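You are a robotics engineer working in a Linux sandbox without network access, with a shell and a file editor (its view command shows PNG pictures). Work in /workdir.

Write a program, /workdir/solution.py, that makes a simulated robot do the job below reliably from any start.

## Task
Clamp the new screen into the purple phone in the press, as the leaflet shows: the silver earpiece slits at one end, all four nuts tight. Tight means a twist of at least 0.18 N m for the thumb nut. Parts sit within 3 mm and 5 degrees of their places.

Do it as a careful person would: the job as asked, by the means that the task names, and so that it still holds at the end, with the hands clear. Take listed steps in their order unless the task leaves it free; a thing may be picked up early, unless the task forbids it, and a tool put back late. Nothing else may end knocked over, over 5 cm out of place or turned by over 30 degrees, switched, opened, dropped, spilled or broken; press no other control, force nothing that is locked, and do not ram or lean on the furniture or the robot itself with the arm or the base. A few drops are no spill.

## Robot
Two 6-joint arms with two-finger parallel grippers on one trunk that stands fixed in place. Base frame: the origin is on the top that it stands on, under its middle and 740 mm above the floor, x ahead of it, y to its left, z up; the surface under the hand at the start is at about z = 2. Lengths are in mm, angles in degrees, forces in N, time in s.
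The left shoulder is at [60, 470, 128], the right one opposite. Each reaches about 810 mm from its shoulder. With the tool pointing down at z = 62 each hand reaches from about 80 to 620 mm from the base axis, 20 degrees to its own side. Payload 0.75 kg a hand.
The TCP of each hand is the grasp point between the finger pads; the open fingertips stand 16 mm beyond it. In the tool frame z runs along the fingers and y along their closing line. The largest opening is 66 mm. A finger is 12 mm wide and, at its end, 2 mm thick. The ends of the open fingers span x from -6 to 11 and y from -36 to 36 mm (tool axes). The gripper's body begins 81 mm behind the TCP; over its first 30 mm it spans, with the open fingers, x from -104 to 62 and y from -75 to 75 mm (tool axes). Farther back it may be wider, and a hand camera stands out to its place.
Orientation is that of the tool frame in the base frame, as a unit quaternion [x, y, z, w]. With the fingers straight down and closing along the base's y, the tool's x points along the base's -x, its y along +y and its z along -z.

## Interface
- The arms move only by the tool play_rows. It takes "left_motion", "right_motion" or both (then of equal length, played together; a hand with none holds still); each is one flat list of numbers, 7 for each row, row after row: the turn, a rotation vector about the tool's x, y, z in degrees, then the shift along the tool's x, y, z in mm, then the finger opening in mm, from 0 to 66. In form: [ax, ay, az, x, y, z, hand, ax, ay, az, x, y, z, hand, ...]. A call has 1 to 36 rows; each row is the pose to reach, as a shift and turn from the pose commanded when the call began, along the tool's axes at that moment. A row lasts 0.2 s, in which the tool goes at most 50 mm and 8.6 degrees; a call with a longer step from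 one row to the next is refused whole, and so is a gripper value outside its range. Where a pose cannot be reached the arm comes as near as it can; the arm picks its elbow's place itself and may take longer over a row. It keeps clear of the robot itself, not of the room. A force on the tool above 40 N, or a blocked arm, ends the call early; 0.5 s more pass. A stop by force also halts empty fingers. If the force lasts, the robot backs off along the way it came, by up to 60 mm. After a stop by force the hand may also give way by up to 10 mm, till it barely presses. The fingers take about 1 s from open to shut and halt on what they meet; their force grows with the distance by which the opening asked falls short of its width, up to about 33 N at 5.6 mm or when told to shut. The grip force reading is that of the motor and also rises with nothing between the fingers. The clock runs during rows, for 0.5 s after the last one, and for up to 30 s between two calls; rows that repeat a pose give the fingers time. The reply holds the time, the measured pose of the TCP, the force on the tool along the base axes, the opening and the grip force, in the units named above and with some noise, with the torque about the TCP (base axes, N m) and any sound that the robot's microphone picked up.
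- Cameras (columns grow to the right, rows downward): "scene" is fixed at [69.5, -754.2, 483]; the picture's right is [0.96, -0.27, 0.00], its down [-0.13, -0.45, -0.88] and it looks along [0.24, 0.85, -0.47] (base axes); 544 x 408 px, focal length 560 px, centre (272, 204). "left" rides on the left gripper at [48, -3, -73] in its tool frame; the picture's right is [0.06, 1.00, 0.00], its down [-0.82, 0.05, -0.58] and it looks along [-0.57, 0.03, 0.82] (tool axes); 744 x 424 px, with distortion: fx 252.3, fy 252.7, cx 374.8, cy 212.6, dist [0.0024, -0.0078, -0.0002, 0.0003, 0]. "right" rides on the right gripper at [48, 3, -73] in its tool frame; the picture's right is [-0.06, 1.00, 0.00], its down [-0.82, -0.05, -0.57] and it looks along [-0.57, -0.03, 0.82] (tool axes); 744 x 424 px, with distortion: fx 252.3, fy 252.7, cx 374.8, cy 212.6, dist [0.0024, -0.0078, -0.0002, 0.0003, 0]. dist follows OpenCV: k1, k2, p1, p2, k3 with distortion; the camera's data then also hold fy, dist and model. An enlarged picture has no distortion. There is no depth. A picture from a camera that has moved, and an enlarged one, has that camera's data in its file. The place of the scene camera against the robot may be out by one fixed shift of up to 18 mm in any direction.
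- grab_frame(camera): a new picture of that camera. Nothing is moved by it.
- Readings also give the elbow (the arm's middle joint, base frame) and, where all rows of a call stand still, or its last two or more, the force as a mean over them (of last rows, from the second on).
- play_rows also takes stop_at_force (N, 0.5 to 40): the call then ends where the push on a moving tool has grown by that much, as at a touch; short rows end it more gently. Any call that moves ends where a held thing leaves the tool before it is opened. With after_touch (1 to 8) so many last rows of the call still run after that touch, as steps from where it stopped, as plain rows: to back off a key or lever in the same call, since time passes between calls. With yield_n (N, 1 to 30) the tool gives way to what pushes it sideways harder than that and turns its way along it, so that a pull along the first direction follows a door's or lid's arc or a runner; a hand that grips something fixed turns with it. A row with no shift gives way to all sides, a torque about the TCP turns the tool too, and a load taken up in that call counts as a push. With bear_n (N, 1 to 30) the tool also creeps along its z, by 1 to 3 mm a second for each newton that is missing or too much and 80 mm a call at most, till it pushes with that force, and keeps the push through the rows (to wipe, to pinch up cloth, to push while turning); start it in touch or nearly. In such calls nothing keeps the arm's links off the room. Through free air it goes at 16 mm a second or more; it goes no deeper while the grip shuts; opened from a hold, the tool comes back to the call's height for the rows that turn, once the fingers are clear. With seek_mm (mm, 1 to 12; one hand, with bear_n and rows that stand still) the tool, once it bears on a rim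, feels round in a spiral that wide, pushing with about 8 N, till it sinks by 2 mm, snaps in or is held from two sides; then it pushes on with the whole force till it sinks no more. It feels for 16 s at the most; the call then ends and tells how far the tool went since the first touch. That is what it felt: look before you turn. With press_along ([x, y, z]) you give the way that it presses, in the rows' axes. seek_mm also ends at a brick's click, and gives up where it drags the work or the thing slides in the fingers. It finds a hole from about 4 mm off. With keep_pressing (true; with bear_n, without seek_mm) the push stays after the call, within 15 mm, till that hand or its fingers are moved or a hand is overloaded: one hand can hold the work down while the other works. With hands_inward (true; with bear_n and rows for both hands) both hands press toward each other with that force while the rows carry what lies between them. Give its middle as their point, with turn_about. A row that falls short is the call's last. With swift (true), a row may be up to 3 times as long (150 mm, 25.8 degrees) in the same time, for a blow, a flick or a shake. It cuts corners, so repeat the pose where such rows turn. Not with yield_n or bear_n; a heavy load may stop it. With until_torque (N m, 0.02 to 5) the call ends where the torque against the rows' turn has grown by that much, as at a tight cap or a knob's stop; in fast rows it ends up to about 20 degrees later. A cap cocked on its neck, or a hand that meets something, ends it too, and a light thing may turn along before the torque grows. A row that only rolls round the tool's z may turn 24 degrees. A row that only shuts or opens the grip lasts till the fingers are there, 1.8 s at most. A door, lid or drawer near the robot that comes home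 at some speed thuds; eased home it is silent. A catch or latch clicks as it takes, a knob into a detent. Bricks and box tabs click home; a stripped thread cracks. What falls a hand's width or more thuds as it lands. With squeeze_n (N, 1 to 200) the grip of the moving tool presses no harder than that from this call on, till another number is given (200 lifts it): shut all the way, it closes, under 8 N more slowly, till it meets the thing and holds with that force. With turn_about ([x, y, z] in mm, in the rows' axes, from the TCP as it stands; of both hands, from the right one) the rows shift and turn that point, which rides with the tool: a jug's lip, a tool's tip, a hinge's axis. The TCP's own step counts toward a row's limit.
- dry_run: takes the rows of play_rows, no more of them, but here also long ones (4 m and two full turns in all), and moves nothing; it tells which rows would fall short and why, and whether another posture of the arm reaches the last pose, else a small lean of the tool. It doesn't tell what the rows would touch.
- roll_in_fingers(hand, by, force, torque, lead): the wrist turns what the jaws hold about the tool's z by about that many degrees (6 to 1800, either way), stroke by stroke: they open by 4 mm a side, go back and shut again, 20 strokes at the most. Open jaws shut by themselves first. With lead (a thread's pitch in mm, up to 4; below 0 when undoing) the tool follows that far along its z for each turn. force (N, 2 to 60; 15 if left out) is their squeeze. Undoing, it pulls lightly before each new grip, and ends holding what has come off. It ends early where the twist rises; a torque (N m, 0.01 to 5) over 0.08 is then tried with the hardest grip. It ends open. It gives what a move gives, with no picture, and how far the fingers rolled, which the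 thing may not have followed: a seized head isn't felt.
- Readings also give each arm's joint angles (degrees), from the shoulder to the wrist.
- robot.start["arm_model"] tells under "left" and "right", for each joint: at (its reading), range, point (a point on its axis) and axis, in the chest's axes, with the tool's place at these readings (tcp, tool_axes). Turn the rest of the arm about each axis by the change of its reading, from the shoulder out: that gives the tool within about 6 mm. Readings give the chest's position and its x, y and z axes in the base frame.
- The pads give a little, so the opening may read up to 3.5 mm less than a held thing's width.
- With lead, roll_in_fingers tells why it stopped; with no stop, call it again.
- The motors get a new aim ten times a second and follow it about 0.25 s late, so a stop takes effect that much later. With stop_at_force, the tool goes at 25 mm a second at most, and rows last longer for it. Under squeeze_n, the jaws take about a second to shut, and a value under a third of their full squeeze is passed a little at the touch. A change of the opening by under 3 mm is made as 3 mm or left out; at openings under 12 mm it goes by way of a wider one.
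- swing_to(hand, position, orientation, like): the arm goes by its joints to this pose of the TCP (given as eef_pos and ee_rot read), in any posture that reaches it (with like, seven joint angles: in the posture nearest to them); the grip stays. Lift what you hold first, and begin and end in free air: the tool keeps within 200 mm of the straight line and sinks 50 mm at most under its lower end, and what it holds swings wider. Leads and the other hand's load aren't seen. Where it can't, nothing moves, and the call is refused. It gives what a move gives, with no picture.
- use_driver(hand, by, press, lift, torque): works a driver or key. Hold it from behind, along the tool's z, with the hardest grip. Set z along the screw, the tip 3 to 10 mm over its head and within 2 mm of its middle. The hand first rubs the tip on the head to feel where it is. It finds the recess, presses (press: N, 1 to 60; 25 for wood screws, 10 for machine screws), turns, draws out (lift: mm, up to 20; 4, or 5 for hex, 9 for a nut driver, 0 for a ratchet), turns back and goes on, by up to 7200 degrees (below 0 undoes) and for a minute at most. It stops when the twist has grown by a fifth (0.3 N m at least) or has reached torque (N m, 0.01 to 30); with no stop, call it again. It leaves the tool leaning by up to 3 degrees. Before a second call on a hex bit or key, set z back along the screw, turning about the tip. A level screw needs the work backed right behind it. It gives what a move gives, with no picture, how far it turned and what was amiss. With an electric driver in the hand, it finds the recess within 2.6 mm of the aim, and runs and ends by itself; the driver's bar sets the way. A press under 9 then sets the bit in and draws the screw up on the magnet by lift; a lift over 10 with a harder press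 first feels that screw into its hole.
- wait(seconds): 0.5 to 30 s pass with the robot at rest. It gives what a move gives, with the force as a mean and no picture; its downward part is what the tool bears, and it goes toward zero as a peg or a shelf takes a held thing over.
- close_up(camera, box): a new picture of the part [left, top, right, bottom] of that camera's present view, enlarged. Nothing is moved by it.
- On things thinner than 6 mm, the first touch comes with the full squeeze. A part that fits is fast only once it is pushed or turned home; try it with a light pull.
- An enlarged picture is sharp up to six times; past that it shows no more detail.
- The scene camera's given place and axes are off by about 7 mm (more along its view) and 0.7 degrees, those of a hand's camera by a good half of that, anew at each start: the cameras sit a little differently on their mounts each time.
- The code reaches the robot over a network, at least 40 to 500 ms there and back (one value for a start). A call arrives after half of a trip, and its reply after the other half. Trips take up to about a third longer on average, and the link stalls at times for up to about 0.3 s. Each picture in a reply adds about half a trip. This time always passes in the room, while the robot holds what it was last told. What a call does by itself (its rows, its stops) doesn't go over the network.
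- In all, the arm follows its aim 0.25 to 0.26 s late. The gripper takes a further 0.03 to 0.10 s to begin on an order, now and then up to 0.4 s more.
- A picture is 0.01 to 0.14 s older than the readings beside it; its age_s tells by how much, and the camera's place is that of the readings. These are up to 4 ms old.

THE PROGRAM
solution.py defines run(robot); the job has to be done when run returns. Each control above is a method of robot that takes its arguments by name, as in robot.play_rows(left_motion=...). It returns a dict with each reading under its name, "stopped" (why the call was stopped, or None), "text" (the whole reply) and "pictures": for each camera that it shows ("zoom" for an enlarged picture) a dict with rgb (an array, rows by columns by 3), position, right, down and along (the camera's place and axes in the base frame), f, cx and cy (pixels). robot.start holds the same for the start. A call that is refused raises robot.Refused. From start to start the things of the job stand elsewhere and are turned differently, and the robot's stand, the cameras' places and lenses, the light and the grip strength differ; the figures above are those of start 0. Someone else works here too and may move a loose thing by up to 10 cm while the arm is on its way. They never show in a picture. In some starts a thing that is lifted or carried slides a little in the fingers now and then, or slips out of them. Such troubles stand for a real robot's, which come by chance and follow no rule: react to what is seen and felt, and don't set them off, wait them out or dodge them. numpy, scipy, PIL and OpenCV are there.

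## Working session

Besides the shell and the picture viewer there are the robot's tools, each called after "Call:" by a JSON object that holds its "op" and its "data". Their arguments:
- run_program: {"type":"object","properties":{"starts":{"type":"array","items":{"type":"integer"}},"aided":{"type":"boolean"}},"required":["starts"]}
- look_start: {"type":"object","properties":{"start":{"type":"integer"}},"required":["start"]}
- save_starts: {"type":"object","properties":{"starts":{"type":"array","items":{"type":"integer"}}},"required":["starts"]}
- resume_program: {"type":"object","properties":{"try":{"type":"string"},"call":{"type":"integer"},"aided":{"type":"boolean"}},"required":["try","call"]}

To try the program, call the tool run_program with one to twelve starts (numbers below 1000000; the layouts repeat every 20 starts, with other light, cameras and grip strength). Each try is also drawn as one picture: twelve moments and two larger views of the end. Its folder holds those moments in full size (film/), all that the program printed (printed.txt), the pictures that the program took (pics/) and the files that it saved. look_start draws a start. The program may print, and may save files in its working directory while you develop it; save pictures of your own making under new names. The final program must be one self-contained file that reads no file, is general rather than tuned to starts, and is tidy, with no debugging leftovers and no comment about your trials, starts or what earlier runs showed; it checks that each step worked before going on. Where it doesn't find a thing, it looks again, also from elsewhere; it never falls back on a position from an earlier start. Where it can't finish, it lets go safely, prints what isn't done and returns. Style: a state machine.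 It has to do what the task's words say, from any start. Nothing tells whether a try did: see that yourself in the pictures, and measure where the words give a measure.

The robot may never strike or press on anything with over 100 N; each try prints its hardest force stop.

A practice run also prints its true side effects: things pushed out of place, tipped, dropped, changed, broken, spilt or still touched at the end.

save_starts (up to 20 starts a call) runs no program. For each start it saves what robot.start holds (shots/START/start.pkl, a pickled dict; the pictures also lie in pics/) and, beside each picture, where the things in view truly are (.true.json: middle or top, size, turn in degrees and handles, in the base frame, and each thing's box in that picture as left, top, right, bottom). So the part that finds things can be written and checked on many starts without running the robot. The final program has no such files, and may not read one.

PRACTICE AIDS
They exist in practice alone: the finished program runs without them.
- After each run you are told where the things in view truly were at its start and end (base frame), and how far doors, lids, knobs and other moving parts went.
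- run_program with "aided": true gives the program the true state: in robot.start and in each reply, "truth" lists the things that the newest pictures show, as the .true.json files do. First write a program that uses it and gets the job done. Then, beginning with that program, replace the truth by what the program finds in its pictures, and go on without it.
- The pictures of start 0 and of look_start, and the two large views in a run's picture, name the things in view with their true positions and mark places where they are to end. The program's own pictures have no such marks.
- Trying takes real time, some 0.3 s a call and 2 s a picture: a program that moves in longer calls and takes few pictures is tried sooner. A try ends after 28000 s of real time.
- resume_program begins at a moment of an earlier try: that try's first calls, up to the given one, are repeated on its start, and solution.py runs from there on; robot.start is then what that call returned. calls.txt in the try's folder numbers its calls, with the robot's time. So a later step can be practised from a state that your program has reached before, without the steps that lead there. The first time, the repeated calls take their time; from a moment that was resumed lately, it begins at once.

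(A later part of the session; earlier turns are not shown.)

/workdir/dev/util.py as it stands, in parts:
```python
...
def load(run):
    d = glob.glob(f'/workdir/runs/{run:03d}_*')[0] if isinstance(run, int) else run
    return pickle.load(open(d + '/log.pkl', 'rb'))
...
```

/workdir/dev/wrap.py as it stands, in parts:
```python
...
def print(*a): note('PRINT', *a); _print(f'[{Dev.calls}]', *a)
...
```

```bash
cd /workdir && cat src/f_bench.py src/g_plan.py; cat dev/wrap.py dev/ed.py
```

```text
# ---------------------------------------------------------------------------------------------
# The bench: what stands where, and which poses of the hands are free
# ---------------------------------------------------------------------------------------------

# The work station, from the table top under the middle of the press.
MAT_LOW, MAT_HIGH, MAT_COLOUR = np.array([-89, -310]), np.array([221, 310]), np.array([160, 150, 127])
LEAFLET = np.array([(238, -212, 0), (238, 222, 0), (391, 222, 275), (391, -212, 275)], float)
BOTTLES = (((63, -392), 24, 100), ((7, -452), 20, 70), ((-27, -395), 20, 50))
SIDE_WALL, RISER_TOP = 590.0, 9.0

TRAVEL_HEIGHT = 115.0


def column(centre, radii, heights, lean=0.0):
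    """Points on a round column, which may lean toward x by so many mm for each mm of its height."""
    rings = [np.c_[polygon(np.interp(z, heights, radii), 32, centre), np.full(32, z)] + (lean * z, 0, 0)
             for z in np.arange(heights[0], heights[-1] + 1, 10)]
    return np.concatenate(rings)


def hand_boxes(gap):
    """Boxes (low, high) round one half of a hand, in x, distance from the middle and height over the tips."""
    levels = (0, 5, 10, 16, 24, 34, 46, 70, 97)
    boxes = [((min(-6, -1 - 0.364 * top), gap / 2 - 3, bottom),
              (max(11, 9.2 + 0.183 * top), gap / 2 + 2.5 + 0.474 * top * (1.35 if top > 50 else 1), top))
             for bottom, top in zip(levels, levels[1:])]
    boxes += [((20, 0, 65), (78, 35, 135)), ((-108, 0, 97), (62, 75, 140)), ((-60, 0, 140), (60, 60, 250))]
    return np.array(boxes, float).transpose(1, 0, 2)


def clearance(hand, gap, points):
    """How near the hand comes to the points that are higher than its fingertips."""
    points = points[(points[:, 2] > hand[2, 3] + 1) & (np.abs(points[:, :2] - hand[:2, 3]) < 190).all(1)]
    local = apply(inverse(hand), points) * (1, 1, -1)
    local[:, 1] = np.abs(local[:, 1])
    low, high = hand_boxes(gap)
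    outside = np.maximum(low - local[:, None], local[:, None] - high).clip(0)
    return np.sqrt((outside ** 2).sum(2).min(initial=1e4))


class Bench:
    """The press, the parts found so far and the furniture round them."""

    def __init__(self, arms, press):
        self.arms, self.parts, self.risers, self.mishaps = arms, [], [], []
        self.disturbed = False
        self.set_station(press)

    def set_station(self, press):
        self.press, self.origin = press, press[:3, 3] * (1, 1, 0)

    def nearer_arm(self, spot):
        return min(self.arms, key=lambda arm: np.linalg.norm(arm.shoulder[:2] - spot[:2]))

    def loose(self, kind):
        return [part for part in self.parts if part.kind is kind and part.place is None]

    def open_places(self, kind):
        taken = [part.place for part in self.parts if part.kind is kind]
        return [place for place in range(len(kind.places)) if place not in taken]

    def place_for(self, kind, place):
        """Where a part belongs in the press's frame; the screen follows the phone as that lies."""
        if kind is SCREEN:
            phone = next(part for part in self.parts if part.kind is PHONE)
            return phone.frame @ inverse(PHONE.places[0]) @ kind.places[place]
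        return kind.places[place]

    def place_near(self, part):
        """The open place at which a loose part lies more or less, or None."""
        for place in self.open_places(part.kind):
            if part.kind.misplacement(part.frame, self.press @ self.place_for(part.kind, place))[0] < 10:
                return place
        return None

    def missing(self, *kinds):
        return any(len(self.loose(kind)) < len(self.open_places(kind)) for kind in kinds)

    # Room for the hands

    def obstacles(self, without=None):
        across, up = np.meshgrid(np.linspace(0, 1, 44), np.linspace(0, 1, 30))
        leaflet = LEAFLET[0] + np.outer(across, LEAFLET[1] - LEAFLET[0]) + np.outer(up, LEAFLET[3] - LEAFLET[0])
        points = [leaflet + self.origin, apply(self.press, PRESS.points)]
        points += [column((0, 0), (48, 48), (0, 50)), column((28, 0), (38, 28, 28), (60, 120, 400), lean=-0.5)]
        points += [column(centre, (radius, radius), (0, top)) + self.origin for centre, radius, top in BOTTLES]
        points += [column(arm.shoulder[:2], (110, 110, 78, 78), (0, 15, 80, 200)) for arm in self.arms]
        points += [apply(part.frame_in(self.press), part.kind.shape.points) for part in self.parts if part is not without]
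        return np.concatenate(points + self.risers)

    def allows(self, arm, hand):
        """Whether the arm reaches the pose with its elbow clear of the side wall."""
        q = arm.joints_for(hand)
        corner = arm.shoulder + rz(q[0]) @ ry(q[1]) @ (0, 0, UPPER_ARM[2])
        return arm.reaches(hand) and corner[1] + 55 < self.origin[1] + SIDE_WALL

    def nearest_allowed(self, arm, hand):
        """The pose itself, or else the nearest one on the line to the shoulder that is allowed."""
        outward = unit((hand[:3, 3] - arm.shoulder) * (1, 1, 0))
        for shift in (0, -4, -8, -15, 15, -25, 30, -40, 60, -60, 90, -90, 120, -130):
            if self.allows(arm, flat(*(shift * outward)) @ hand):
                return flat(*(shift * outward)) @ hand
        raise Setback(f'the {arm.name} arm has no way over a place')

    def travel(self, arm, hand):
        """Takes the hand up, over everything on the bench, and down to a pose."""
        obstacles = self.obstacles()
        for height in (TRAVEL_HEIGHT, 160, 220, 290):
            ends = [self.nearest_allowed(arm, raised(end, max(height - end[2, 3], 0))) for end in (arm.hand, hand)]
            first, last = (arm.joints_for(end) for end in ends)
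            way = np.linspace(first, last, 3 + int(np.abs(last - first).max() / 6))
            if all(clearance(arm.hand_at(q), WIDEST, obstacles) > 10 for q in way[1:-1]):
                break
        arm.follow(arm.straight(arm.hand, ends[0], 25) + list(way[1:]) + arm.straight(ends[1], hand, 25))

    def resting_pose(self, arm):
        return hand_down(arm.shoulder + (300, 0, 110), 0)

    def park(self, arm):
        if np.linalg.norm(gap_between(arm.hand, self.resting_pose(arm))[3:]) > 50:
            self.travel(arm, self.resting_pose(arm))

    def take_over(self, arm):
        """Gets the other arm out of this one's way."""
        for other in self.arms:
            if other is not arm:
                self.park(other)

    # Looking

    def solids(self, without=None, margin=0.0):
        """The solids of the parts, which hide other things."""
        return [solid for part in self.parts if part is not without
                for solid in part.kind.shape.solids_at(part.frame_in(self.press), margin)]

    def balance(self, arm, shots):
        """Sets a camera's colours so that the mat looks as it should."""
        spots = np.array([(x, y, 2) for x in range(MAT_LOW[0] + 9, MAT_HIGH[0], 12)
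                          for y in range(MAT_LOW[1] + 9, MAT_HIGH[1], 12) if abs(x) > 80 or abs(y) > 115]) + self.origin
        colours = np.concatenate([shot.colours(shot.pixels(spots))[shot.shows(spots)] for shot in shots])
        arm.gain = arm.gain * MAT_COLOUR / np.median(colours, 0)

    def spots(self, shot, sign):
        """The middles of the patches in a shot that have a part's colour and size."""
        test, height, least, most = sign
        grain, half, middle = 1.5, 280, self.origin + (66, 0, height)
        view, known = shot.from_above(middle, half, grain)
        y, x = (np.indices(known.shape) - half) * grain + middle[1::-1, None, None]
        known &= np.hypot(x - shot.eye[0], y - shot.eye[1]) < 1.3 * shot.eye[2]
        known &= (np.abs(x - middle[0]) < 270) & (y > middle[1] - 385) & (np.hypot(x, y) > 70)
        for arm in self.arms:
            known &= np.hypot(x - arm.shoulder[0], y - arm.shoulder[1]) > 112
        known = known.astype(np.uint8)
        for cover in [LEAFLET + self.origin] + [apply(self.press, PRESS.points[PRESS.group != 'bolt'])] * (test is dark):
            cells = (shot.on_level(shot.pixels(cover), height)[:, :2] - middle[:2]) / grain + half
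            cv2.fillConvexPoly(known, cv2.convexHull(cells.clip(-2e4, 2e4).astype(np.int32)), 0)
        brush = cv2.getStructuringElement(cv2.MORPH_ELLIPSE, (1 + 2 * int(0.2 * np.sqrt(least) / grain),) * 2)
        patches = cv2.morphologyEx(test(view) & known, cv2.MORPH_OPEN, brush)
        _, _, sizes, centres = cv2.connectedComponentsWithStats(patches)
        return [middle + (*(centre - half) * grain, 0) for size, centre in zip(sizes[1:, 4], centres[1:])
                if least < size * grain ** 2 < most]

    def look_over(self, spot, turn=0):
        """Adds the parts that the nearer arm sees from over a spot, looking outward but for the given turn."""
        arm = self.nearer_arm(spot)
        away = spot[:2] - arm.shoulder[:2]
        hand = hand_down((*spot[:2], 230), np.degrees(np.arctan2(away[1], away[0])) + turn) @ flat(x=40)
        self.take_over(arm)
        arm.opening = 14
        self.travel(arm, self.nearest_allowed(arm, hand))
        overview = arm.shoot()
        for kinds in ((BASE_PAD,), (TOP_PAD,), (PHONE,), (SCREEN,), (PLATE,), (STOP, NUT), (SPACER,)):
            for patch in self.spots(overview, kinds[0].sign) if self.missing(*kinds) else ():
                known = [part for part in self.parts if part.kind in kinds or not self.disturbed]
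                if not any(part.covers(patch, self.press, 4) for part in known):
                    self.identify(arm, kinds, patch, 8 + 0.3 * kinds[0].shape.radius)

    def identify(self, arm, kinds, spot, radius):
        """Looks closely round a spot, and adds the part that lies there if it is of one of the kinds.

        Once things have been disturbed, a part may also lie or lean on the press or on another part.
        """
        reach = kinds[0].shape.radius * (1 + 0.2 * self.disturbed) + radius
        shot = arm.shoot(spot + reach * np.array(list(itertools.product((-1, 1), (-1, 1), (0,)))))
        shot.solids = PRESS.solids_at(self.press)
        by_press = (np.abs(apply(inverse(self.press), spot)[:2]) < np.array([65, 100]) + reach).all()
        levels = range(3, 74 if by_press else 14, 10) if self.disturbed else (3,)
        found = []
        for kind, level in itertools.product(kinds, levels):
            middle = shot.on_level(shot.pixels(spot), level + kind.shape.middle[2])[0]
            fit = locate(shot, kind, flat(*(middle - kind.shape.middle)), radius, 180)
            whole = shot.shows(apply(fit.frame, kind.shape.points)).mean() > 0.75
            known = any(part.kind is kind and part.covers(apply(fit.frame, kind.shape.middle), self.press, -3)
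                        for part in self.parts)
            if whole and not known and fit.quality > 0.62 and tilt_of(fit.frame) < 25 and -9 < fit.frame[2, 3] - level < 13:
                found.append((fit.quality, kind, fit.frame))
        if found:
            _, kind, frame = max(found, key=lambda entry: entry[0])
            self.parts.append(Part(kind, frame))
            if kind in (BASE_PAD, SCREEN) and 5 < frame[2, 3] < 14:
                riser = [(x, y, 0) for x in range(-60, 61, 6) for y in range(-24, 25, 6)]
                self.risers.append(apply(flat(*frame[:2, 3], RISER_TOP, yaw_of(frame)), riser))
# ---------------------------------------------------------------------------------------------
# Choosing the next move
# ---------------------------------------------------------------------------------------------

FINGER_ROOM = 12.0


class Carry:
    """One trip of a part: with which arm and grip, and to which place of the press or spot of the table.

    grip is the hand's pose in the part's frame; goal is the part's pose in the press's frame.
    """

    def __init__(self, cost, arm=None, part=None, grip=None, goal=None, place=None):
        self.cost, self.arm, self.part, self.grip, self.goal, self.place = cost, arm, part, grip, goal, place
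        self.tries = 0


class Planner:
    """Finds the easiest trip for one part, by way of a free spot where one grip will not do."""

    def __init__(self, bench, part):
        self.bench, self.part, self.kind = bench, part, part.kind
        self.obstacles, self.strains = bench.obstacles(without=part), {}

    def strain(self, arm, hand, rise):
        """How awkward it is to take the pose from so much higher; infinite where it cannot be done."""
        key = (arm.name, rise, *np.round(hand[:3], 2).flat)
        if key not in self.strains:
            self.strains[key] = np.inf
            if tilt_of(hand) > 147 and self.bench.allows(arm, raised(hand, rise)) and self.bench.allows(arm, hand):
                room = clearance(hand, min(self.kind.width + FINGER_ROOM, WIDEST), self.obstacles)
                q = arm.joints_for(raised(hand, rise))
                mishaps = sum(np.linalg.norm(gap_between(hand, other) * (2, 2, 1, 1, 1, 0.3)) < 20
                              for other in self.bench.mishaps)
                if room > 0.5:
                    self.strains[key] = (1.5 * max(5 - room, 0) + 0.3 * max(38 - q[2], 0) + 0.3 * max(q[2] - 140, 0)
                                         + 0.4 * max(abs(q[5]) - 150, 0) + 0.005 * abs(q[5]) + 1.5 * mishaps)
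        return self.strains[key]

    def carry(self, start, goals):
        """The easiest trip from a pose to one of the goals, each given as (place or None, pose in the press)."""
        best, press = Carry(np.inf), self.bench.press
        for arm, (grip, lean) in itertools.product(self.bench.arms, self.kind.grips):
            taking = 0.2 * lean + self.strain(arm, start @ grip, 15)
            for (place, goal), turn in itertools.product(goals, range(0, 360, self.kind.period)):
                if taking >= best.cost:
                    break
                if place is None or not (self.kind is NUT and lean):
                    hand = press @ goal @ flat(yaw=turn) @ grip
                    looking_away = (hand[:2, 0] @ (press[:2, 3] - hand[:2, 3])) / 50 * (place is not None)
                    cost = taking + self.strain(arm, hand, self.kind.entry + 8) + 2 + looking_away
                    if cost < best.cost:
                        best = Carry(cost, arm, self.part, grip, goal @ flat(yaw=turn), place)
        return best

    def free_spots(self):
        """Level spots with room round them, those nearest to both arms first."""
        size, origin = self.kind.shape.radius, self.bench.origin
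        low = self.obstacles[self.obstacles[:, 2] < 80, :2]
        spots = []
        for spot in itertools.product(range(-180, 200, 20), range(-280, 281, 20)):
            inside = min(*(spot - MAT_LOW), *(MAT_HIGH - spot))
            on_press = (np.abs(spot) < (75, 110)).all()
            on_part = any(part.covers(origin + (*spot, 0), self.bench.press, 0) for part in self.bench.parts)
            room = np.linalg.norm(low - origin[:2] - spot, axis=1).min()
            if abs(inside) > size + 3 and room > size + 14 and not on_press and not on_part and origin[0] + spot[0] > 70:
                spots.append(origin + (*spot, 2.0 * (inside > 0)))
        return sorted(spots, key=lambda spot: max(np.linalg.norm(spot - arm.shoulder) for arm in self.bench.arms))

    def direct(self):
        return self.carry(self.part.stance, self.places())

    def places(self):
        return [(place, self.bench.place_for(self.kind, place)) for place in self.bench.open_places(self.kind)]

    def by_way_of_table(self):
        best, tried = Carry(np.inf), 0
        for spot, yaw in itertools.product(self.free_spots(), range(0, self.kind.period, 30)):
            frame = self.kind.turned(flat(*(spot - self.kind.shape.middle * (1, 1, 0))), yaw)
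            first = self.carry(self.part.stance, [(None, inverse(self.bench.press) @ frame)])
            if first.cost < best.cost:
                first.cost += self.carry(frame, self.places()).cost
                best = min(best, first, key=lambda carry: carry.cost)
            tried += np.isfinite(best.cost)
            if tried > 60:
                break
        return best


def next_carry(bench, kind):
    """The easiest trip that brings some part of a kind nearer to its place, or None."""
    planners = [Planner(bench, part) for part in bench.loose(kind)]
    best = min((planner.direct() for planner in planners), key=lambda carry: carry.cost, default=Carry(np.inf))
    for planner in planners:
        if best.cost > 16:
            detour = planner.by_way_of_table()
            detour.cost += 4
            best = min(best, detour, key=lambda carry: carry.cost)
    return best if np.isfinite(best.cost) else None

# ======================================================================= DEV WRAPPER
import pickle, io, time, base64, zlib, traceback, sys
np.set_printoptions(precision=2, suppress=True, linewidth=220)
class Dev:
    calls = 0; log = []; lines = []; shots = []; robot = None; t = 0; cps = {}; truth = {}; job = None
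def note(*a): Dev.lines.append(f'[{Dev.calls} {Dev.t:.0f}] ' + ' '.join(str(x) for x in a))
_print = print
def print(*a): note('PRINT', *a); _print(f'[{Dev.calls}]', *a)
class Proxy:
    def __init__(s, robot): s._r = robot; s.start = robot.start; s.Refused = robot.Refused
    def __getattr__(s, name):
        f = getattr(s._r, name)
        def g(**kw):
            try: r = f(**kw)
            except s.Refused as e: note('REFUSED', name, e); raise
            Dev.calls += 1; Dev.t = r.get('t', Dev.t) or Dev.t
            odd = {k: v for k, v in r.items() if not k.startswith(('left_', 'right_', 'chest', 'text', 'pictures', 'truth')) and k not in ('t', 'taken') and v is not None and 'joints allow' not in k and 'cx and cy' not in k}
            if odd: note('ODD', name, odd)
            Dev.log.append((Dev.calls, name, kw, {k: v for k, v in r.items() if k not in ('pictures',)}))
            return r
        return g
def shape_name(shape): return next((k.name for k in LEAFLET_ORDER if k.shape is shape), 'press' if shape is PRESS else 'other')
class Pk(pickle.Pickler):
    def persistent_id(s, o):
        if isinstance(o, Proxy): return 'robot'
        if isinstance(o, Kind): return 'kind:' + o.name
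        if isinstance(o, type) and o.__module__ == Job.__module__: return 'class:' + o.__name__
class Up(pickle.Unpickler):
    def persistent_load(s, p):
        return Dev.robot if p == 'robot' else globals()[p[6:]] if p.startswith('class:') else next(k for k in LEAFLET_ORDER if k.name == p[5:])
def freeze(o):
    b = io.BytesIO(); Pk(b).dump(o); return b.getvalue()
def patch(cls, name, after=None, before=None):
    f = getattr(cls, name)
    def g(self, *a, **k):
        st = before(self, *a, **k) if before else None
        r = f(self, *a, **k)
        if after: after(self, r, st, *a, **k)
        return r
    g.__name__ = name; setattr(cls, name, g)
def _shot(arm, shot, st, *a, **k):
    shot.rec = dict(call=Dev.calls, arm=arm.name, gain=arm.gain.copy(), camera=shot.camera, hand=arm.hand, q=arm.q, mask=cv2.imencode('.png', shot.masked)[1], fits=[]); Dev.shots.append(shot.rec)
def _fit(fit, r, st, shots, shape, guess, spread, *a, **k):
    for s in shots:
        if hasattr(s, 'rec'): s.rec['camera'] = s.camera; s.rec['solids'] = s.solids; s.rec['fits'].append((shape_name(shape), fit.frame, fit.quality, fit.count, guess, spread))
    if shape is PRESS and sys._getframe(2).f_code.co_name == '<genexpr>': note('  press', f'q{fit.quality:.2f} n{fit.count}', gap_between(fit.frame, Dev.job.bench.press), 'sd', fit.spread)
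_locate = locate
def locate(shot, kind, guess, *a, **k):
    fit = _locate(shot, kind, guess, *a, **k); note('  locate', kind.name, f'q{fit.quality:.2f} n{fit.count}', fit.frame[:3, 3], 'gap', gap_between(fit.frame, guess), f'tilt {tilt_of(fit.frame):.1f}'); return fit
_lp = locate_press
def locate_press(shot, guess):
    fit = _lp(shot, guess); note('  press', f'q{fit.quality:.2f} n{fit.count}', gap_between(fit.frame, guess), 'sd', fit.spread[3:]); return fit
def _follow(arm, r, q0, path, *a, **k):
    last = Dev.log[-1][3]
    note('  move', arm.name[0], len(path), 'to', arm.hand[:3, 3].round(1), 'dq', (path[-1] - q0).round(1), 'miss', gap_between(arm.hand, arm.hand_at(path[-1])), 'F', last[arm.name + '_force'], 'w', arm.width)
    Dev.log[-1][3]['follow'] = dict(arm=arm.name, q0=q0, path=np.array(path), q=arm.q, bias=arm.bias.copy(), a=a, k=k)
patch(Arm, 'shoot', _shot); patch(Fit, '__init__', _fit); patch(Arm, 'follow', _follow, lambda arm, *a, **k: arm.q.copy())
def _hover(arm, r, c0, hand, *a, **k):
    note('  hover', Dev.calls - c0, 'miss', gap_between(arm.hand, hand), 'trim', arm.trim + arm.bias, 'F', Dev.log[-1][3][arm.name + '_force'])
    Dev.log[-1][3]['hover'] = dict(arm=arm.name, hand=hand, aim=arm.aim, q=arm.q, ways=np.sign(arm.joints_for(hand) - arm.joints_for(raised(hand, 6)) + 0.03 * SIDEWAYS)[[5, 1, 2, 3, 4, 5]])
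patch(Arm, 'hover', _hover, lambda arm, *a, **k: Dev.calls)
patch(Arm, 'sink', lambda arm, r, st, hand, *a, **k: note('  sink z', round(hand[2, 3], 1), 'miss', gap_between(arm.hand, hand), 'F', Dev.log[-1][3][arm.name + '_force'], 'w', arm.width))
patch(Arm, 'wiggle', lambda arm, r, st, *a, **k: note('  wiggle', a, 'moved', gap_between(arm.hand, st), 'F', Dev.log[-1][3][arm.name + '_force']), lambda arm, *a, **k: arm.hand)
patch(Arm, 'roll', lambda arm, r, st, *a, **k: note('  roll', np.round(a), k, 'q5', st[5].round(), arm.q[5].round(1), 'lag', None if arm.aim is None else (arm.aim - arm.q)[5].round(2), 'at', arm.hand[:3, 3].round(1), 'T', Dev.log[-1][3][arm.name + '_wrist_torque'], 'F', Dev.log[-1][3][arm.name + '_force'], 'w', arm.width, r or ''), lambda arm, *a, **k: arm.q)
patch(Arm, 'set_fingers', lambda arm, r, st, *a, **k: note('  fingers', a, k, 'w', arm.width, 'grip', Dev.log[-1][3][arm.name + '_grasp_force']))
_mis = Kind.misplacement
def _misplacement(kind, frame, goal):
    r = _mis(kind, frame, goal)
    if sys._getframe(1).f_code.co_name in ('inspect', 'insert'): note('  MIS', sys._getframe(1).f_code.co_name, kind.name, r, gap_between(frame, goal)[3:])
    return r
Kind.misplacement = _misplacement
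_seated = screen_seated
def screen_seated(shot, phone):
    r = _seated(shot, phone); shot.rec['phone'] = phone; note('  SEATED', r); return r
def _reach(job, r, st, place):
    arm = job.carry.arm; note('  NUT', place, 'height', None if r is None else round(r, 2), 'press', job.bench.press[:2, 3], 'strokes', job.strokes, 'round', job.rounds)
    if st > 14 and r is not None and job.rounds:
        shot = arm.shoot(); shot.solids = job.bench.solids(margin=1); fit = locate_press(shot, job.bench.press); note('  PRESS', f'q{fit.quality:.2f} n{fit.count}', gap_between(fit.frame, job.bench.press))
patch(Job, 'reach_nut', _reach, lambda job, place: 99)
def _state(name):
    def before(job):
        c = job.carry
        note('STATE', name, *((c.part.kind.name, c.arm.name, 'place', c.place, f'cost {c.cost:.1f}', 'lean', round(180 - tilt_of(c.grip)), 'hand yaw', round(yaw_of(job.bench.press @ c.goal @ c.grip @ pose(ry(180), (0, 0, 0))))) if name == 'approach' else ()))
        Dev.cps[(Dev.calls, name)] = freeze(job)
        if STOP_AT and STOP_AT(job, name): raise KeyboardInterrupt
    patch(Job, name, None, before)
STOP_AT = None; RESUME = []; EXPERIMENT = None
#SETTINGS
import inspect as _i
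for _n in 'prepare measure_arms survey choose approach grasp bring align insert release inspect recover finish seek run_down tighten put_down'.split():
    if hasattr(Job, _n): _state(_n)
def run(robot):
    Dev.robot = Proxy(robot); t0 = time.time()
    try:
        if RESUME:
            st = robot.start; here = np.r_[st['left_eef_pos'], st['right_eef_pos'], st['t']] if 'left_eef_pos' in st else None
            Dev.calls, name, blob, _ = min(RESUME, key=lambda e: 0 if here is None else np.abs(here - e[3]).sum()); Dev.job = job = Up(io.BytesIO(zlib.decompress(base64.b64decode(blob)))).load()
            EXPERIMENT(job) if EXPERIMENT else job.run(getattr(job, name))
        else:
            Dev.job = job = Job(Dev.robot); job.run()
    except KeyboardInterrupt: pass
    except Exception: print(traceback.format_exc())
    finally:
        Dev.cps[(Dev.calls, 'end')] = freeze(Dev.job)
        _print('calls', Dev.calls, 'sim', round(Dev.t), 'real', round(time.time() - t0), 'cpu', round(time.process_time()))
        open('notes.txt', 'w').write('\n'.join(Dev.lines) + '\n')
        pickle.dump(dict(log=Dev.log, shots=Dev.shots, cps=Dev.cps), open('dev.pkl', 'wb'))
def sub(path, old, new):
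    path='/workdir/'+path; s=open(path).read(); assert s.count(old)==1,(path,old,s.count(old)); open(path,'w').write(s.replace(old,new))
```

```bash
cd /workdir && cat exp/tight2.py; ls runs | tail -16; grep -E "EXP|PRINT|NUT" runs/028*/notes.txt | cut -c1-260 | head -90
```

```text
CFG = dict(depth=3, off=0)
def _tp(self, nut):
    hands = [hand_down(nut[:3, 3] - CFG['depth'] * UP, yaw_of(nut) + yaw) @ flat(x=-CFG['off']) for yaw in range(0, 360, NUT.period)]
    return min(hands, key=lambda hand: abs(self.carry.arm.joints_for(hand)[5] - WOUND_BACK))
Job.turning_pose = _tp
def orbit(arm, by, pace, dip=0.0, **options):
    if arm.aim is None: arm.take_aim()
    o = CFG['off']; turns = np.linspace(0, by, int(abs(by) / pace) + 2)
    steps = [flat(x=o, z=dip, yaw=t) @ flat(x=-o) for t in turns]
    rows = [v for t, s in zip(turns, steps) for v in (0, 0, t, *s[:3, 3], arm.opening)]
    r = arm.read(arm.robot.play_rows(**{arm.name + '_motion': rows}, **options))
    arm.aim = None if r['stopped'] else joints_at(tool_at(arm.aim) @ steps[-1])
    return r
def stepping(job, place, limit, step=10, most=24, pace=5, tag=''):
    h = job.reach_nut(place); arm = job.carry.arm
    arm.set_fingers(0, squeeze_n=200); q0 = arm.q[5]; out = f'N{place} {CFG["depth"]},{CFG["off"]} h{h:.2f} z{arm.hand[2,3]:.1f} w{arm.width}:'
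    c0 = (arm.hand @ flat(x=CFG['off']))[:3, 3]; y0 = Dev.yaw
    for k in range(most):
        r = orbit(arm, step, pace); T = r[arm.name + '_wrist_torque'][2]
        d = arm.hand[:3, :3].T @ ((arm.hand @ flat(x=CFG['off']))[:3, 3] - c0)
        out += f' {100*T:.0f}/{10*(arm.width-23):.0f}/{d[0]:.0f}'
        if T > limit or abs(d[0]) > 3.5 or not NUT.fills(arm.width): break
    arm.set_fingers(NUT_GAP); turned = arm.q[5] - q0
    _print(out, f'turned {turned:.0f}', tag)
    arm.move(raised(arm.hand, 3))
    back = 30 * round((arm.q[5] - WOUND_BACK) / 30)
    if back: arm.roll(-back)
    return arm
Dev.yaw = 0
def EXPERIMENT(job):
    for by in (150, 90):
        for place in CROSSWISE:
            job.reach_nut(place); _print(place, job.turn_nut(by, 15, 0.12, 200), Dev.log[-3][3]['left_wrist_torque'][2])
    for depth, off in ((7, 0), (7, 3), (7, 5), (3, 4), (7, 0), (7, 3)):
        CFG.update(depth=depth, off=off)
        for place in CROSSWISE:
            stepping(job, place, 0.6, most=14)
024_start9
025_start15
026_start20
026_start21
026_start22
026_start23
026_start24
026_start25
026_start26
026_start27
026_start28
026_start29
026_start30
026_start31
027_start30
028_start30
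[787 1482]   NUT 0 height 0.31 press [201.58  78.66] strokes 0 round 0
[794 1497]   NUT 2 height 0.24 press [201.53  77.86] strokes 0 round 0
[803 1517]   NUT 1 height 0.46 press [201.16  78.39] strokes 0 round 0
[812 1535]   NUT 3 height 0.14 press [202.09  78.84] strokes 0 round 0
[819 1548]   NUT 0 height -0.02 press [201.87  78.62] strokes 0 round 0
[828 1566]   NUT 2 height -0.21 press [201.59  78.56] strokes 0 round 0
[836 1583]   NUT 1 height -0.16 press [201.28  77.7 ] strokes 0 round 0
[844 1599]   NUT 3 height -0.24 press [202.03  79.04] strokes 0 round 0
[852 1615]   NUT 0 height -0.34 press [201.9   78.26] strokes 0 round 0
[874 1650]   NUT 2 height -0.46 press [201.43  78.27] strokes 0 round 0
[895 1684]   NUT 1 height 0.16 press [200.91  77.9 ] strokes 0 round 0
[917 1720]   NUT 3 height -0.58 press [202.13  78.63] strokes 0 round 0
[932 1743]   NUT 0 height -0.66 press [201.95  78.41] strokes 0 round 0
[945 1764]   NUT 2 height -0.69 press [201.53  78.47] strokes 0 round 0
[958 1785]   NUT 1 height -0.1 press [201.15  78.12] strokes 0 round 0
[972 1808]   NUT 3 height -0.65 press [202.18  78.88] strokes 0 round 0
[982 1823]   NUT 0 height -0.49 press [201.77  78.47] strokes 0 round 0
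[993 1840]   NUT 2 height -0.58 press [201.56  78.47] strokes 0 round 0
[1004 1857]   NUT 1 height -0.21 press [201.19  78.08] strokes 0 round 0
[1014 1873]   NUT 3 height -0.62 press [201.95  78.75] strokes 0 round 0
[1027 1894]   NUT 0 height -0.81 press [201.3   79.33] strokes 0 round 0
[1039 1913]   NUT 2 height -0.59 press [201.67  78.55] strokes 0 round 0
[1051 1932]   NUT 1 height -0.02 press [201.33  78.06] strokes 0 round 0
[1064 1952]   NUT 3 height -0.68 press [202.2   79.12] strokes 0 round 0
[1076 1970]   NUT 0 height -1.04 press [201.64  78.49] strokes 0 round 0
[1087 1987]   NUT 2 height -0.74 press [201.68  78.48] strokes 0 round 0
[1104 2013]   NUT 1 height 0.06 press [201.24  78.02] strokes 0 round 0
[1115 2030]   NUT 3 height -0.48 press [201.99  78.94] strokes 0 round 0
[1136 2064]   NUT 0 height -0.8 press [201.76  78.46] strokes 0 round 0
[1150 2085]   NUT 2 height -0.57 press [201.52  78.43] strokes 0 round 0
[1165 2108]   NUT 1 height -0.06 press [201.08  78.  ] strokes 0 round 0
[1188 2146]   NUT 3 height -0.68 press [202.12  79.07] strokes 0 round 0
```

```bash
cd /workdir && cut -c1-250 runs/028*/printed.txt | head -60; cd dev; python3 - <<'E'
import pickle,glob,numpy as np
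np.set_printoptions(precision=2,suppress=True,linewidth=200)
# free-roll torque readings per run (open fingers, winding back) and run-down (positive)
for d in sorted(glob.glob('/workdir/runs/026_*')):
    L=pickle.load(open(d+'/dev.pkl','rb'))['log']
    pos=[];neg=[]
    for c,n,kw,r in L:
        if n!='play_rows': continue
        side='left' if 'left_motion' in kw else 'right'
        m=np.array(kw[side+'_motion']).reshape(-1,7)
        if np.abs(m[:,:2]).max()==0 and np.abs(m[:,3:5]).max()==0 and abs(m[-1,2])>100:
            (pos if m[-1,2]>0 else neg).append(r[side+'_wrist_torque'][2])
    if pos: print(d[-7:], 'pos',len(pos),np.median(pos).round(3),np.std(pos[:16]).round(3),'neg',np.median(neg).round(3),np.std(neg).round(3))
E
```

```text
0 (np.float64(149.08052949521226), False) 0.12
2 (np.float64(149.1981484585228), False) 0.09
1 (np.float64(148.60362442545235), False) 0.14
3 (np.float64(149.0850836413653), False) 0.09
0 (np.float64(89.59570292369176), False) 0.1
2 (np.float64(89.66908103871387), False) 0.12
1 (np.float64(89.38785799398758), False) 0.18
3 (np.float64(89.56746130249677), False) 0.08
N0 7,0 h-0.34 z51.9 w21.5: 13/-15/-0 12/-15/0 17/-15/0 15/-15/0 15/-15/0 15/-15/-0 18/-15/-0 16/-15/-0 16/-15/-0 19/-15/-0 27/-15/-0 33/-15/-0 41/-15/-0 49/-12/0 turned 139 
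N2 7,0 h-0.46 z52.1 w23.5: 18/5/0 16/5/0 19/5/0 13/5/0 17/5/0 21/5/0 14/0/0 9/-15/-0 24/-15/0 26/-15/0 24/-15/0 32/-15/0 36/-15/1 41/-15/1 turned 139 
N1 7,0 h0.16 z51.4 w23.0: 6/-2/0 7/-15/-0 38/-10/-1 32/-2/-1 19/-2/-1 12/-10/-1 35/-20/-2 39/-8/-2 27/-2/-2 20/-5/-1 6/-18/-1 43/-12/-0 35/-5/-0 25/-5/-0 turned 139 
N3 7,0 h-0.58 z50.8 w21.2: 11/-18/-0 10/-18/0 11/-18/0 17/-18/1 28/-18/1 44/-15/1 41/-8/3 19/-5/6 turned 80 
N0 7,3 h-0.66 z51.1 w22.2: 35/-15/-0 35/-5/-2 27/0/-3 19/0/-3 14/-10/-3 46/-15/-4 turned 59 
N2 7,3 h-0.69 z51.5 w23.2: 16/0/-0 7/-12/-2 43/-10/-3 41/-2/-4 turned 39 
N1 7,3 h-0.10 z51.5 w23.2: 17/-2/-1 9/-15/-1 37/-10/-1 31/0/-2 29/0/-4 turned 50 
N3 7,3 h-0.65 z50.5 w22.0: 24/-2/-1 21/0/-2 13/-8/-4 turned 30 
N0 7,5 h-0.49 z50.7 w22.2: 41/-15/-1 36/-5/-1 22/0/-3 2/-5/-5 turned 40 
N2 7,5 h-0.58 z52.3 w23.5: 16/2/-1 12/-10/-3 39/-12/-4 turned 29 
N1 7,5 h-0.21 z50.9 w23.0: 11/-5/-1 3/-18/-2 39/-12/-4 turned 29 
N3 7,5 h-0.62 z51.9 w23.5: 11/0/0 0/-10/-1 41/-8/-2 29/0/-3 23/2/-3 9/-10/-5 turned 60 
N0 3,4 h-0.81 z55.4 w24.0: 33/2/-1 39/10/-2 27/18/-4 turned 30 
N2 3,4 h-0.59 z55.6 w24.8: 22/18/-1 8/5/-2 37/5/-4 turned 29 
N1 3,4 h-0.02 z56.1 w25.0: 11/15/-0 18/2/-2 31/5/-3 8/-40/-11 turned 40 
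N3 3,4 h-0.68 z53.4 w25.0: 11/15/0 9/2/-1 33/8/-2 34/15/-4 turned 39 
N0 7,0 h-1.04 z50.7 w22.2: 42/-18/0 41/-5/2 34/0/4 turned 29 
N2 7,0 h-0.74 z52.4 w22.8: 38/-12/1 41/0/1 30/5/0 18/2/-0 7/-8/-1 43/-10/-1 40/0/-2 27/2/-3 15/0/-4 turned 89 
N1 7,0 h0.06 z51.5 w23.2: 15/-2/1 5/-15/1 46/-10/2 40/-2/4 turned 39 
N3 7,0 h-0.48 z52.7 w23.8: 15/2/1 5/-10/0 43/-5/1 30/2/0 22/5/-0 6/-5/-1 28/-15/-2 39/-5/-3 33/0/-3 22/0/-3 7/-10/-1 33/-10/-1 35/0/-1 24/2/-2 turned 139 
N0 7,3 h-0.80 z49.2 w21.8: 35/-20/0 35/-10/-1 21/-5/-2 16/-5/-3 11/-15/-3 33/-20/-4 turned 59 
N2 7,3 h-0.57 z51.6 w22.5: 24/-15/-0 38/-10/-0 27/0/-1 20/0/-2 11/-2/-3 17/-15/-5 turned 60 
N1 7,3 h-0.06 z52.3 w23.2: 15/0/0 -3/-12/1 42/-8/1 34/0/1 22/0/-0 10/-8/-1 35/-15/-2 27/-5/-3 28/0/-3 21/-2/-3 8/-15/-2 46/-10/-1 37/0/-0 25/0/-0 turned 139 
N3 7,3 h-0.68 z51.8 w23.5: 11/2/-1 5/-8/-2 24/-15/-3 22/-15/-3 25/-15/-3 25/-12/-3 29/-10/-4 turned 69 
calls 1199 sim 2162 real 2254 cpu 5
start20 pos 24 0.1 0.026 neg -0.08 0.025
start22 pos 25 0.1 0.025 neg -0.07 0.023
start24 pos 25 0.1 0.021 neg -0.1 0.02
start26 pos 24 0.095 0.019 neg -0.09 0.027
start27 pos 28 0.1 0.024 neg -0.08 0.028
start28 pos 24 0.07 0.016 neg -0.04 0.02
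start29 pos 24 0.1 0.018 neg -0.09 0.02
start30 pos 24 0.11 0.023 neg -0.085 0.028
start31 pos 26 0.105 0.028 neg -0.07 0.026
```

```bash
cd /workdir && grep -n -A28 "STATE approach screen" runs/026_start28/notes.txt | grep -v "move\|fingers" | cut -c1-200 | head -40; awk '/STATE approach screen/{f=1} f&&/STATE align/{g=1} g{print; n++} n>22{exit}' runs/026_start28/notes.txt | cut -c1-200; cat dev/data.py; cat dev/t_squash.py | head -30
```

```text
264:[231 353] STATE approach screen right place 0 cost 2.3 lean 0 hand yaw 90
267-[234 364]   locate screen q1.00 n135 [374.42 -42.3    9.21] gap [ 1.07  1.46 -0.06 -0.14 -2.95  1.14] tilt 0.0
269-[236 366]   locate screen q1.00 n121 [374.58 -42.48   9.24] gap [ 0.04  0.03  0.1   0.15 -0.18  0.03] tilt 0.0
270-[238 369]   hover 2 miss [-0.05 -0.25  0.08 -0.15  0.1   0.78] trim [ 0.16  0.2  -0.19  0.1   0.26  0.23] F [0.9, 1.0, 1.9]
271-[238 369] STATE grasp
272-[239 370]   sink z 10.2 miss [-0.05 -0.24  0.09 -0.25 -0.16  0.02] F [0.4, 0.7, 2.9] w 66.0
275-[241 374] STATE bring
277-[242 377] STATE align
278-[243 377]   locate screen q0.94 n105 [255.7   28.47  46.13] gap [ 1.02 -0.17  0.07  0.13  0.86  0.6 ] tilt 0.8
279-[244 377]   press q0.96 n69 [ 0.01  0.02 -0.02  0.28 -0.85  0.15] sd [0.07 0.1  0.12]
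280-[247 383]   hover 3 miss [-0.06  0.09  0.01  0.01 -0.02 -0.13] trim [ 0.02  0.27 -0.41  0.1   0.14 -0.03] F [0.1, -2.1, 1.5]
281-[248 383]   locate screen q0.95 n106 [256.54  28.82  33.16] gap [-0.57  0.11 -0.1   0.08 -0.04 -0.36] tilt 0.7
282-[249 383]   press q0.99 n80 [-0.02  0.04 -0.04  0.2   0.53  0.25] sd [0.06 0.07 0.09]
283-[252 389]   hover 3 miss [-0.32  0.07  0.15  0.23 -0.24  1.5 ] trim [ 0.13 -0.06  0.11  0.01 -0.14  0.07] F [-0.7, -3.0, 1.0]
284-[252 389] STATE insert
285-[253 390]   sink z 29.8 miss [ 0.06 -0.07  0.16  0.79  1.2   1.27] F [0.4, 0.5, 4.7] w 55.8
286-[253 390]   MIS insert screen [1.44 2.61 0.09 0.16] [0.79 1.2  2.61]
288-[254 392] STATE align
289-[255 392]   locate screen q0.90 n101 [257.15  30.23  38.27] gap [-0.06 -0.06  0.04 -0.05 -0.    0.  ] tilt 0.4
290-[256 392]   press q0.99 n81 [ 0.03  0.07  0.12 -0.09 -0.2  -0.09] sd [0.07 0.08 0.1 ]
291-[257 394]   hover 1 miss [ 0.04 -0.2  -0.01  0.63 -0.37 -1.95] trim [ 0.14 -0.08 -0.19  0.15  0.21  0.03] F [4.0, 7.8, 7.0]
292-[258 394]   locate screen q0.69 n76 [256.59  28.86  32.62] gap [-0.67 -0.08  0.13 -0.6   0.02  1.17] tilt 0.6
--
309:[268 404] STATE approach screen right place 0 cost 2.2 lean 0 hand yaw 90
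311-[270 407]   locate screen q0.89 n117 [255.55  29.24  29.73] gap [ 0.74  1.57 -0.06  0.26 -0.23  0.18] tilt 1.1
313-[272 409]   locate screen q0.96 n120 [255.5   29.65  29.36] gap [-0.78 -2.16  0.08 -0.06  0.4  -0.37] tilt 2.8
314-[274 413]   hover 2 miss [ 0.24 -0.1   0.25 -0.39  0.12  0.65] trim [-0.02  0.1   0.11  0.06 -0.14 -0.  ] F [1.0, 0.5, 1.6]
315-[274 413] STATE grasp
316-[275 414]   sink z 32.0 miss [ 0.15 -0.05  0.3  -0.81 -0.06  0.59] F [0.0, 1.5, 2.9] w 65.0
317-[276 415]   sink z 31.0 miss [ 0.24 -0.08  0.3  -0.8  -0.42  0.39] F [-0.1, 1.0, 2.9] w 65.0
320-[277 416] STATE recover
323-[279 420] STATE choose
324:[279 420] STATE approach screen left place 0 cost 2.3 lean 0 hand yaw -90
327-[282 430]   locate screen q0.89 n108 [256.53  33.03  31.6 ] gap [0.11 2.74 0.3  1.03 3.39 2.24] tilt 0.2
328-[282 430] STATE inspect
331-[285 433]   locate screen q0.86 n121 [256.45  32.74  31.26] gap [ 0.11 -0.43 -0.09 -0.08 -0.29 -0.34] tilt 0.6
332-[286 433]   press q1.00 n125 [-0.04  0.14  0.02 -0.04 -0.02 -0.14] sd [0.08 0.12 0.17]
333-[286 433]   MIS inspect screen [3.53 2.9  0.75 0.31] [0.15 3.52 2.9 ]
334-[287 433]   SEATED True
335-[287 433] STATE choose
[242 377] STATE align
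[243 377]   locate screen q0.94 n105 [255.7   28.47  46.13] gap [ 1.02 -0.17  0.07  0.13  0.86  0.6 ] tilt 0.8
[244 377]   press q0.96 n69 [ 0.01  0.02 -0.02  0.28 -0.85  0.15] sd [0.07 0.1  0.12]
[247 383]   hover 3 miss [-0.06  0.09  0.01  0.01 -0.02 -0.13] trim [ 0.02  0.27 -0.41  0.1   0.14 -0.03] F [0.1, -2.1, 1.5]
[248 383]   locate screen q0.95 n106 [256.54  28.82  33.16] gap [-0.57  0.11 -0.1   0.08 -0.04 -0.36] tilt 0.7
[249 383]   press q0.99 n80 [-0.02  0.04 -0.04  0.2   0.53  0.25] sd [0.06 0.07 0.09]
[252 389]   hover 3 miss [-0.32  0.07  0.15  0.23 -0.24  1.5 ] trim [ 0.13 -0.06  0.11  0.01 -0.14  0.07] F [-0.7, -3.0, 1.0]
[252 389] STATE insert
[253 390]   sink z 29.8 miss [ 0.06 -0.07  0.16  0.79  1.2   1.27] F [0.4, 0.5, 4.7] w 55.8
[253 390]   MIS insert screen [1.44 2.61 0.09 0.16] [0.79 1.2  2.61]
[254 392]   move r 2 to [257.   32.4  37.9] dq [ 0.  -0.4 -0.9  0.   1.2 -0. ] miss [-0.37  0.14 -0.03 -0.24 -0.38 -1.11] F [-2.3, -5.7, -1.4] w 55.8
[254 392] STATE align
[255 392]   locate screen q0.90 n101 [257.15  30.23  38.27] gap [-0.06 -0.06  0.04 -0.05 -0.    0.  ] tilt 0.4
[256 392]   press q0.99 n81 [ 0.03  0.07  0.12 -0.09 -0.2  -0.09] sd [0.07 0.08 0.1 ]
[257 394]   hover 1 miss [ 0.04 -0.2  -0.01  0.63 -0.37 -1.95] trim [ 0.14 -0.08 -0.19  0.15  0.21  0.03] F [4.0, 7.8, 7.0]
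[258 394]   locate screen q0.69 n76 [256.59  28.86  32.62] gap [-0.67 -0.08  0.13 -0.6   0.02  1.17] tilt 0.6
[259 394]   press q0.93 n75 [ 0.01  0.06 -0.04  0.09 -0.1   0.33] sd [0.06 0.07 0.08]
[261 398]   hover 2 miss [ 0.24 -0.27 -0.19  0.28 -0.1  -1.28] trim [ 0.05  0.14 -0.25  0.12  0.09 -0.  ] F [1.4, 2.3, 4.3]
[261 398] STATE insert
[262 399]   sink z 29.8 miss [ 0.24 -0.27 -0.19  0.28 -0.1   1.24] F [-1.9, -4.1, 4.3] w 55.8
[262 399]   MIS insert screen [0.29 3.71 0.37 0.19] [ 0.27 -0.11  3.71]
[262 399] STATE release
[263 400]   fingers (64.5,) {} w 65.0 grip 0.0
from lib import *
import io
def loadrun(run):
    run=glob.glob(f'/workdir/runs/{run}*')[0]; D=pickle.load(open(run+'/dev.pkl','rb')); D['dir']=run
    D['files']=sorted(glob.glob(f"{run}/pics/*.png"),key=lambda f:int(os.path.basename(f).split('_')[0]))[-len(D['shots']):]
    st=sorted(D['cps'],key=lambda k:k[0])
    for r,f in zip(D['shots'],D['files']):
        r['file']=f; r['state']=[k for k in st if k[0]<r['call']][-1] if any(k[0]<r['call'] for k in st) else (0,'none')
    return D
def getshot(rec):
    f=rec['file']; p=json.load(open(f.rsplit('.',1)[0]+'.json')); p['rgb']=cv2.imread(f)[:,:,::-1].copy()
    s=Shot(p,rec['gain'],rec['camera']); s.masked=cv2.imdecode(rec['mask'],0); s.solids=rec.get('solids',[]); return s
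KINDS={k.name:k for k in LEAFLET_ORDER}
class Up(pickle.Unpickler):
    def persistent_load(s,p): return None if p=='robot' else globals()[p[6:]] if p.startswith('class:') else KINDS[p[5:]]
def job_at(D,key): return Up(io.BytesIO(D['cps'][key])).load()
def best(rec,name):
    f=[f for f in rec['fits'] if f[0]==name]
    return max(f,key=lambda f:f[2]*f[3]) if f else None
from data import *
import copy
np.set_printoptions(precision=1,suppress=True,linewidth=200)
for s in range(20,32):
    D=loadrun(f'026_start{s}'); W={c:r for c,n,k,r in D['log']}
    for name in ('base pad','top pad'):
        kind=KINDS[name]
        rec=next((r for r in D['shots'] if r['state'][1]=='align' and best(r,name)),None)
        if not rec: continue
        f=best(rec,name); guess=[x for x in rec['fits'] if x[0]==name][0][4]; shot=getshot(rec); shot.solids=[]
        w=W[rec['call']-1][rec['arm']+'_grip_width']; out=f'{s} {name} w{w}'
        for width in (kind.width,w+0.5,w):
            sh=copy.copy(kind.shape); sh.points=sh.points*(1,width/kind.width,1)
            fit=Fit([shot],sh,guess,(2,2,2,2,2,2)); g=inverse(guess)@fit.frame
            out+=f' | q{fit.quality:.2f} {g[:3,3]}'
        print(out)
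```

View /workdir/start0/pics/000_scene.png

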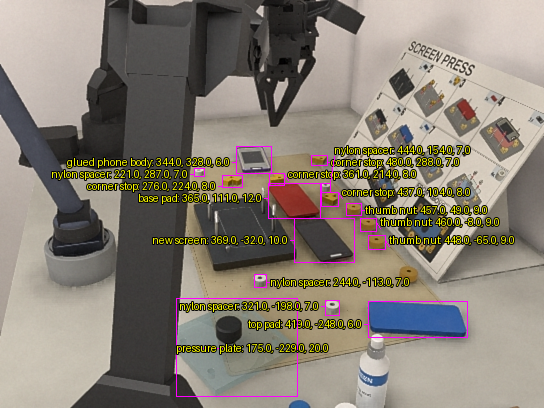

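```bash
cd /workdir && ls runs/026_start28 | head -20; sed -n 300,345p runs/026_start28/notes.txt | cut -c1-220; tail -5 runs/026_start28/printed.txt | cut -c1-600
```

```text
calls.txt
dev.pkl
film
film.png
notes.txt
pics
printed.txt
solution.py
[263 400] STATE inspect
[264 403]   move r 6 to [258.3  29.8  74.1] dq [ 0.  -1.7 -5.6  0.   7.3 -0. ] miss [-0.18  0.06  0.13 -0.55 -0.19 -2.93] F [3.6, 10.7, 0.1] w 65.0
[265 404]   move r 1 to [256.   15.1  72.8] dq [-0.6 -3.6  6.4 -0.  -2.8 -0.6] miss [-0.09  0.04 -0.07 -2.17  0.28 -1.3 ] F [0.3, 3.6, -0.4] w 65.0
[266 404]   locate screen q0.96 n134 [255.29  29.48  29.55] gap [ 0.25 -2.18  0.61 -3.07  1.69 -4.18] tilt 2.3
[267 404]   press q0.93 n114 [-0.    0.09  0.01 -0.35  0.11  0.21] sd [0.07 0.12 0.16]
[267 404]   MIS inspect screen [1.06 0.83 2.35 0.1 ] [-1.03  0.25  0.83]
[268 404]   SEATED False
[268 404] PRINT The screen does not sit well.
[268 404] STATE choose
[268 404] STATE approach screen right place 0 cost 2.2 lean 0 hand yaw 90
[269 407]   move r 7 to [258.3  32.7  73. ] dq [ 0.8  4.  -6.4 -0.2  2.2  0.1] miss [ 0.35 -0.17 -0.2   3.03  0.2   4.03] F [1.6, 4.0, 0.8] w 65.0
[270 407]   locate screen q0.89 n117 [255.55  29.24  29.73] gap [ 0.74  1.57 -0.06  0.26 -0.23  0.18] tilt 1.1
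[271 409]   move r 3 to [255.8  32.4  45.3] dq [ 0.2  1.1  3.9  0.  -4.5  0.2] miss [-0.02 -0.02  0.13  0.24  0.13  2.31] F [-1.4, -6.3, -0.9] w 65.0
[272 409]   locate screen q0.96 n120 [255.5   29.65  29.36] gap [-0.78 -2.16  0.08 -0.06  0.4  -0.37] tilt 2.8
[274 413]   hover 2 miss [ 0.24 -0.1   0.25 -0.39  0.12  0.65] trim [-0.02  0.1   0.11  0.06 -0.14 -0.  ] F [1.0, 0.5, 1.6]
[274 413] STATE grasp
[275 414]   sink z 32.0 miss [ 0.15 -0.05  0.3  -0.81 -0.06  0.59] F [0.0, 1.5, 2.9] w 65.0
[276 415]   sink z 31.0 miss [ 0.24 -0.08  0.3  -0.8  -0.42  0.39] F [-0.1, 1.0, 2.9] w 65.0
[277 416]   fingers (0,) {'squeeze_n': 14} w 43.6 grip 0.6
[277 416] PRINT Setback in grasp: the fingers did not close on the screen
[277 416] STATE recover
[278 418]   fingers (68.5,) {} w 66.0 grip 0.0
[279 420]   move r 4 to [247.8  30.6  50.1] dq [ 0.  -1.  -2.1  0.   3.1 -0.2] miss [-0.38  0.09 -0.19 -0.21 -0.9  -0.8 ] F [-1.8, -4.4, -1.8] w 66.0
[279 420] STATE choose
[279 420] STATE approach screen left place 0 cost 2.3 lean 0 hand yaw -90
[280 425]   move r 17 to [ 363.2 -469.5  238.2] dq [-70.4 -51.4  37.3   3.   14.   19.6] miss [0.1  0.31 0.46 3.18 0.51 0.2 ] F [5.8, 0.4, 2.4] w 66.0
[281 430]   move l 16 to [255.6  27.1  71.9] dq [-66.6  37.9 -18.5   2.9 -20.6  22. ] miss [-0.23 -0.07  0.22  0.16  0.43  2.94] F [-0.5, 1.8, 0.5] w 66.0
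[282 430]   locate screen q0.89 n108 [256.53  33.03  31.6 ] gap [0.11 2.74 0.3  1.03 3.39 2.24] tilt 0.2
[282 430] STATE inspect
[283 432]   move l 1 to [255.5  27.3  77.4] dq [-0.  -0.3 -0.6 -0.   0.8  0. ] miss [ 0.19  0.06  0.06 -0.08  0.23  0.38] F [-1.7, 4.4, -0.8] w 66.0
[284 433]   move l 2 to [255.   40.4  76.3] dq [ 0.7 -2.7  4.4  0.  -1.8  0.6] miss [-0.14 -0.14 -0.03 -0.44 -1.87 -1.13] F [3.7, -8.2, 0.8] w 66.0
[285 433]   locate screen q0.86 n121 [256.45  32.74  31.26] gap [ 0.11 -0.43 -0.09 -0.08 -0.29 -0.34] tilt 0.6
[286 433]   press q1.00 n125 [-0.04  0.14  0.02 -0.04 -0.02 -0.14] sd [0.08 0.12 0.17]
[286 433]   MIS inspect screen [3.53 2.9  0.75 0.31] [0.15 3.52 2.9 ]
[287 433]   SEATED True
[287 433] STATE choose
[287 433] STATE approach top pad right place 0 cost 3.9 lean 0 hand yaw 90
[288 438]   move l 16 to [360.3 469.1 238.5] dq [ 66.7 -35.5  15.5  -3.   21.4 -22. ] miss [ 0.12  0.06 -0.78  0.29 -0.9   0.48] F [3.0, -0.2, 2.4] w 66.0
[289 444]   move r 13 to [ 357.4 -221.1   43.5] dq [ 40.2  22.9  10.7  -0.8 -34.  -47.2] miss [ 0.07 -0.15 -0.43  2.12  0.97  0.09] F [4.3, 3.1, 0.1] w 66.0
[290 444]   locate top pad q1.00 n105 [ 355.3  -225.06    2.06] gap [-0.14 -0.05 -0.09  0.14 -0.03  0.53] tilt 0.1
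[291 446]   move r 2 to [ 354.3 -222.4   17.6] dq [ 0.   2.3  2.3  0.  -4.4 -0.3] miss [-0.1  -0.02  0.07 -1.05 -0.29 -0.33] F [-0.1, -0.6, -0.5] w 66.0
[292 446]   locate top pad q1.00 n104 [ 355.62 -224.8     2.31] gap [ 0.04  0.07 -0.01  0.32  0.26  0.25] tilt 0.1
[293 448]   hover 1 miss [-0.16  0.06  0.   -0.15 -0.56 -1.8 ] trim [-0.03 -0.18  0.15  0.13 -0.12 -0.05] F [1.8, -0.2, 2.1]
[293 448] STATE grasp
[294 449]   sink z 4.7 miss [-0.09 -0.01  0.01  0.31 -0.15  0.09] F [0.9, 0.2, 2.6] w 66.0
[295 450]   fingers (0,) {'squeeze_n': 14} w 53.8 grip 12.3
[441] The top pad does not sit well.
[497] Setback in insert: the pressure plate does not go in
[649] Setback in insert: the thumb nut does not go in
[1136] Done: the screen is clamped and all four nuts are tight.
calls 1136 sim 1948 real 3970 cpu 84
```

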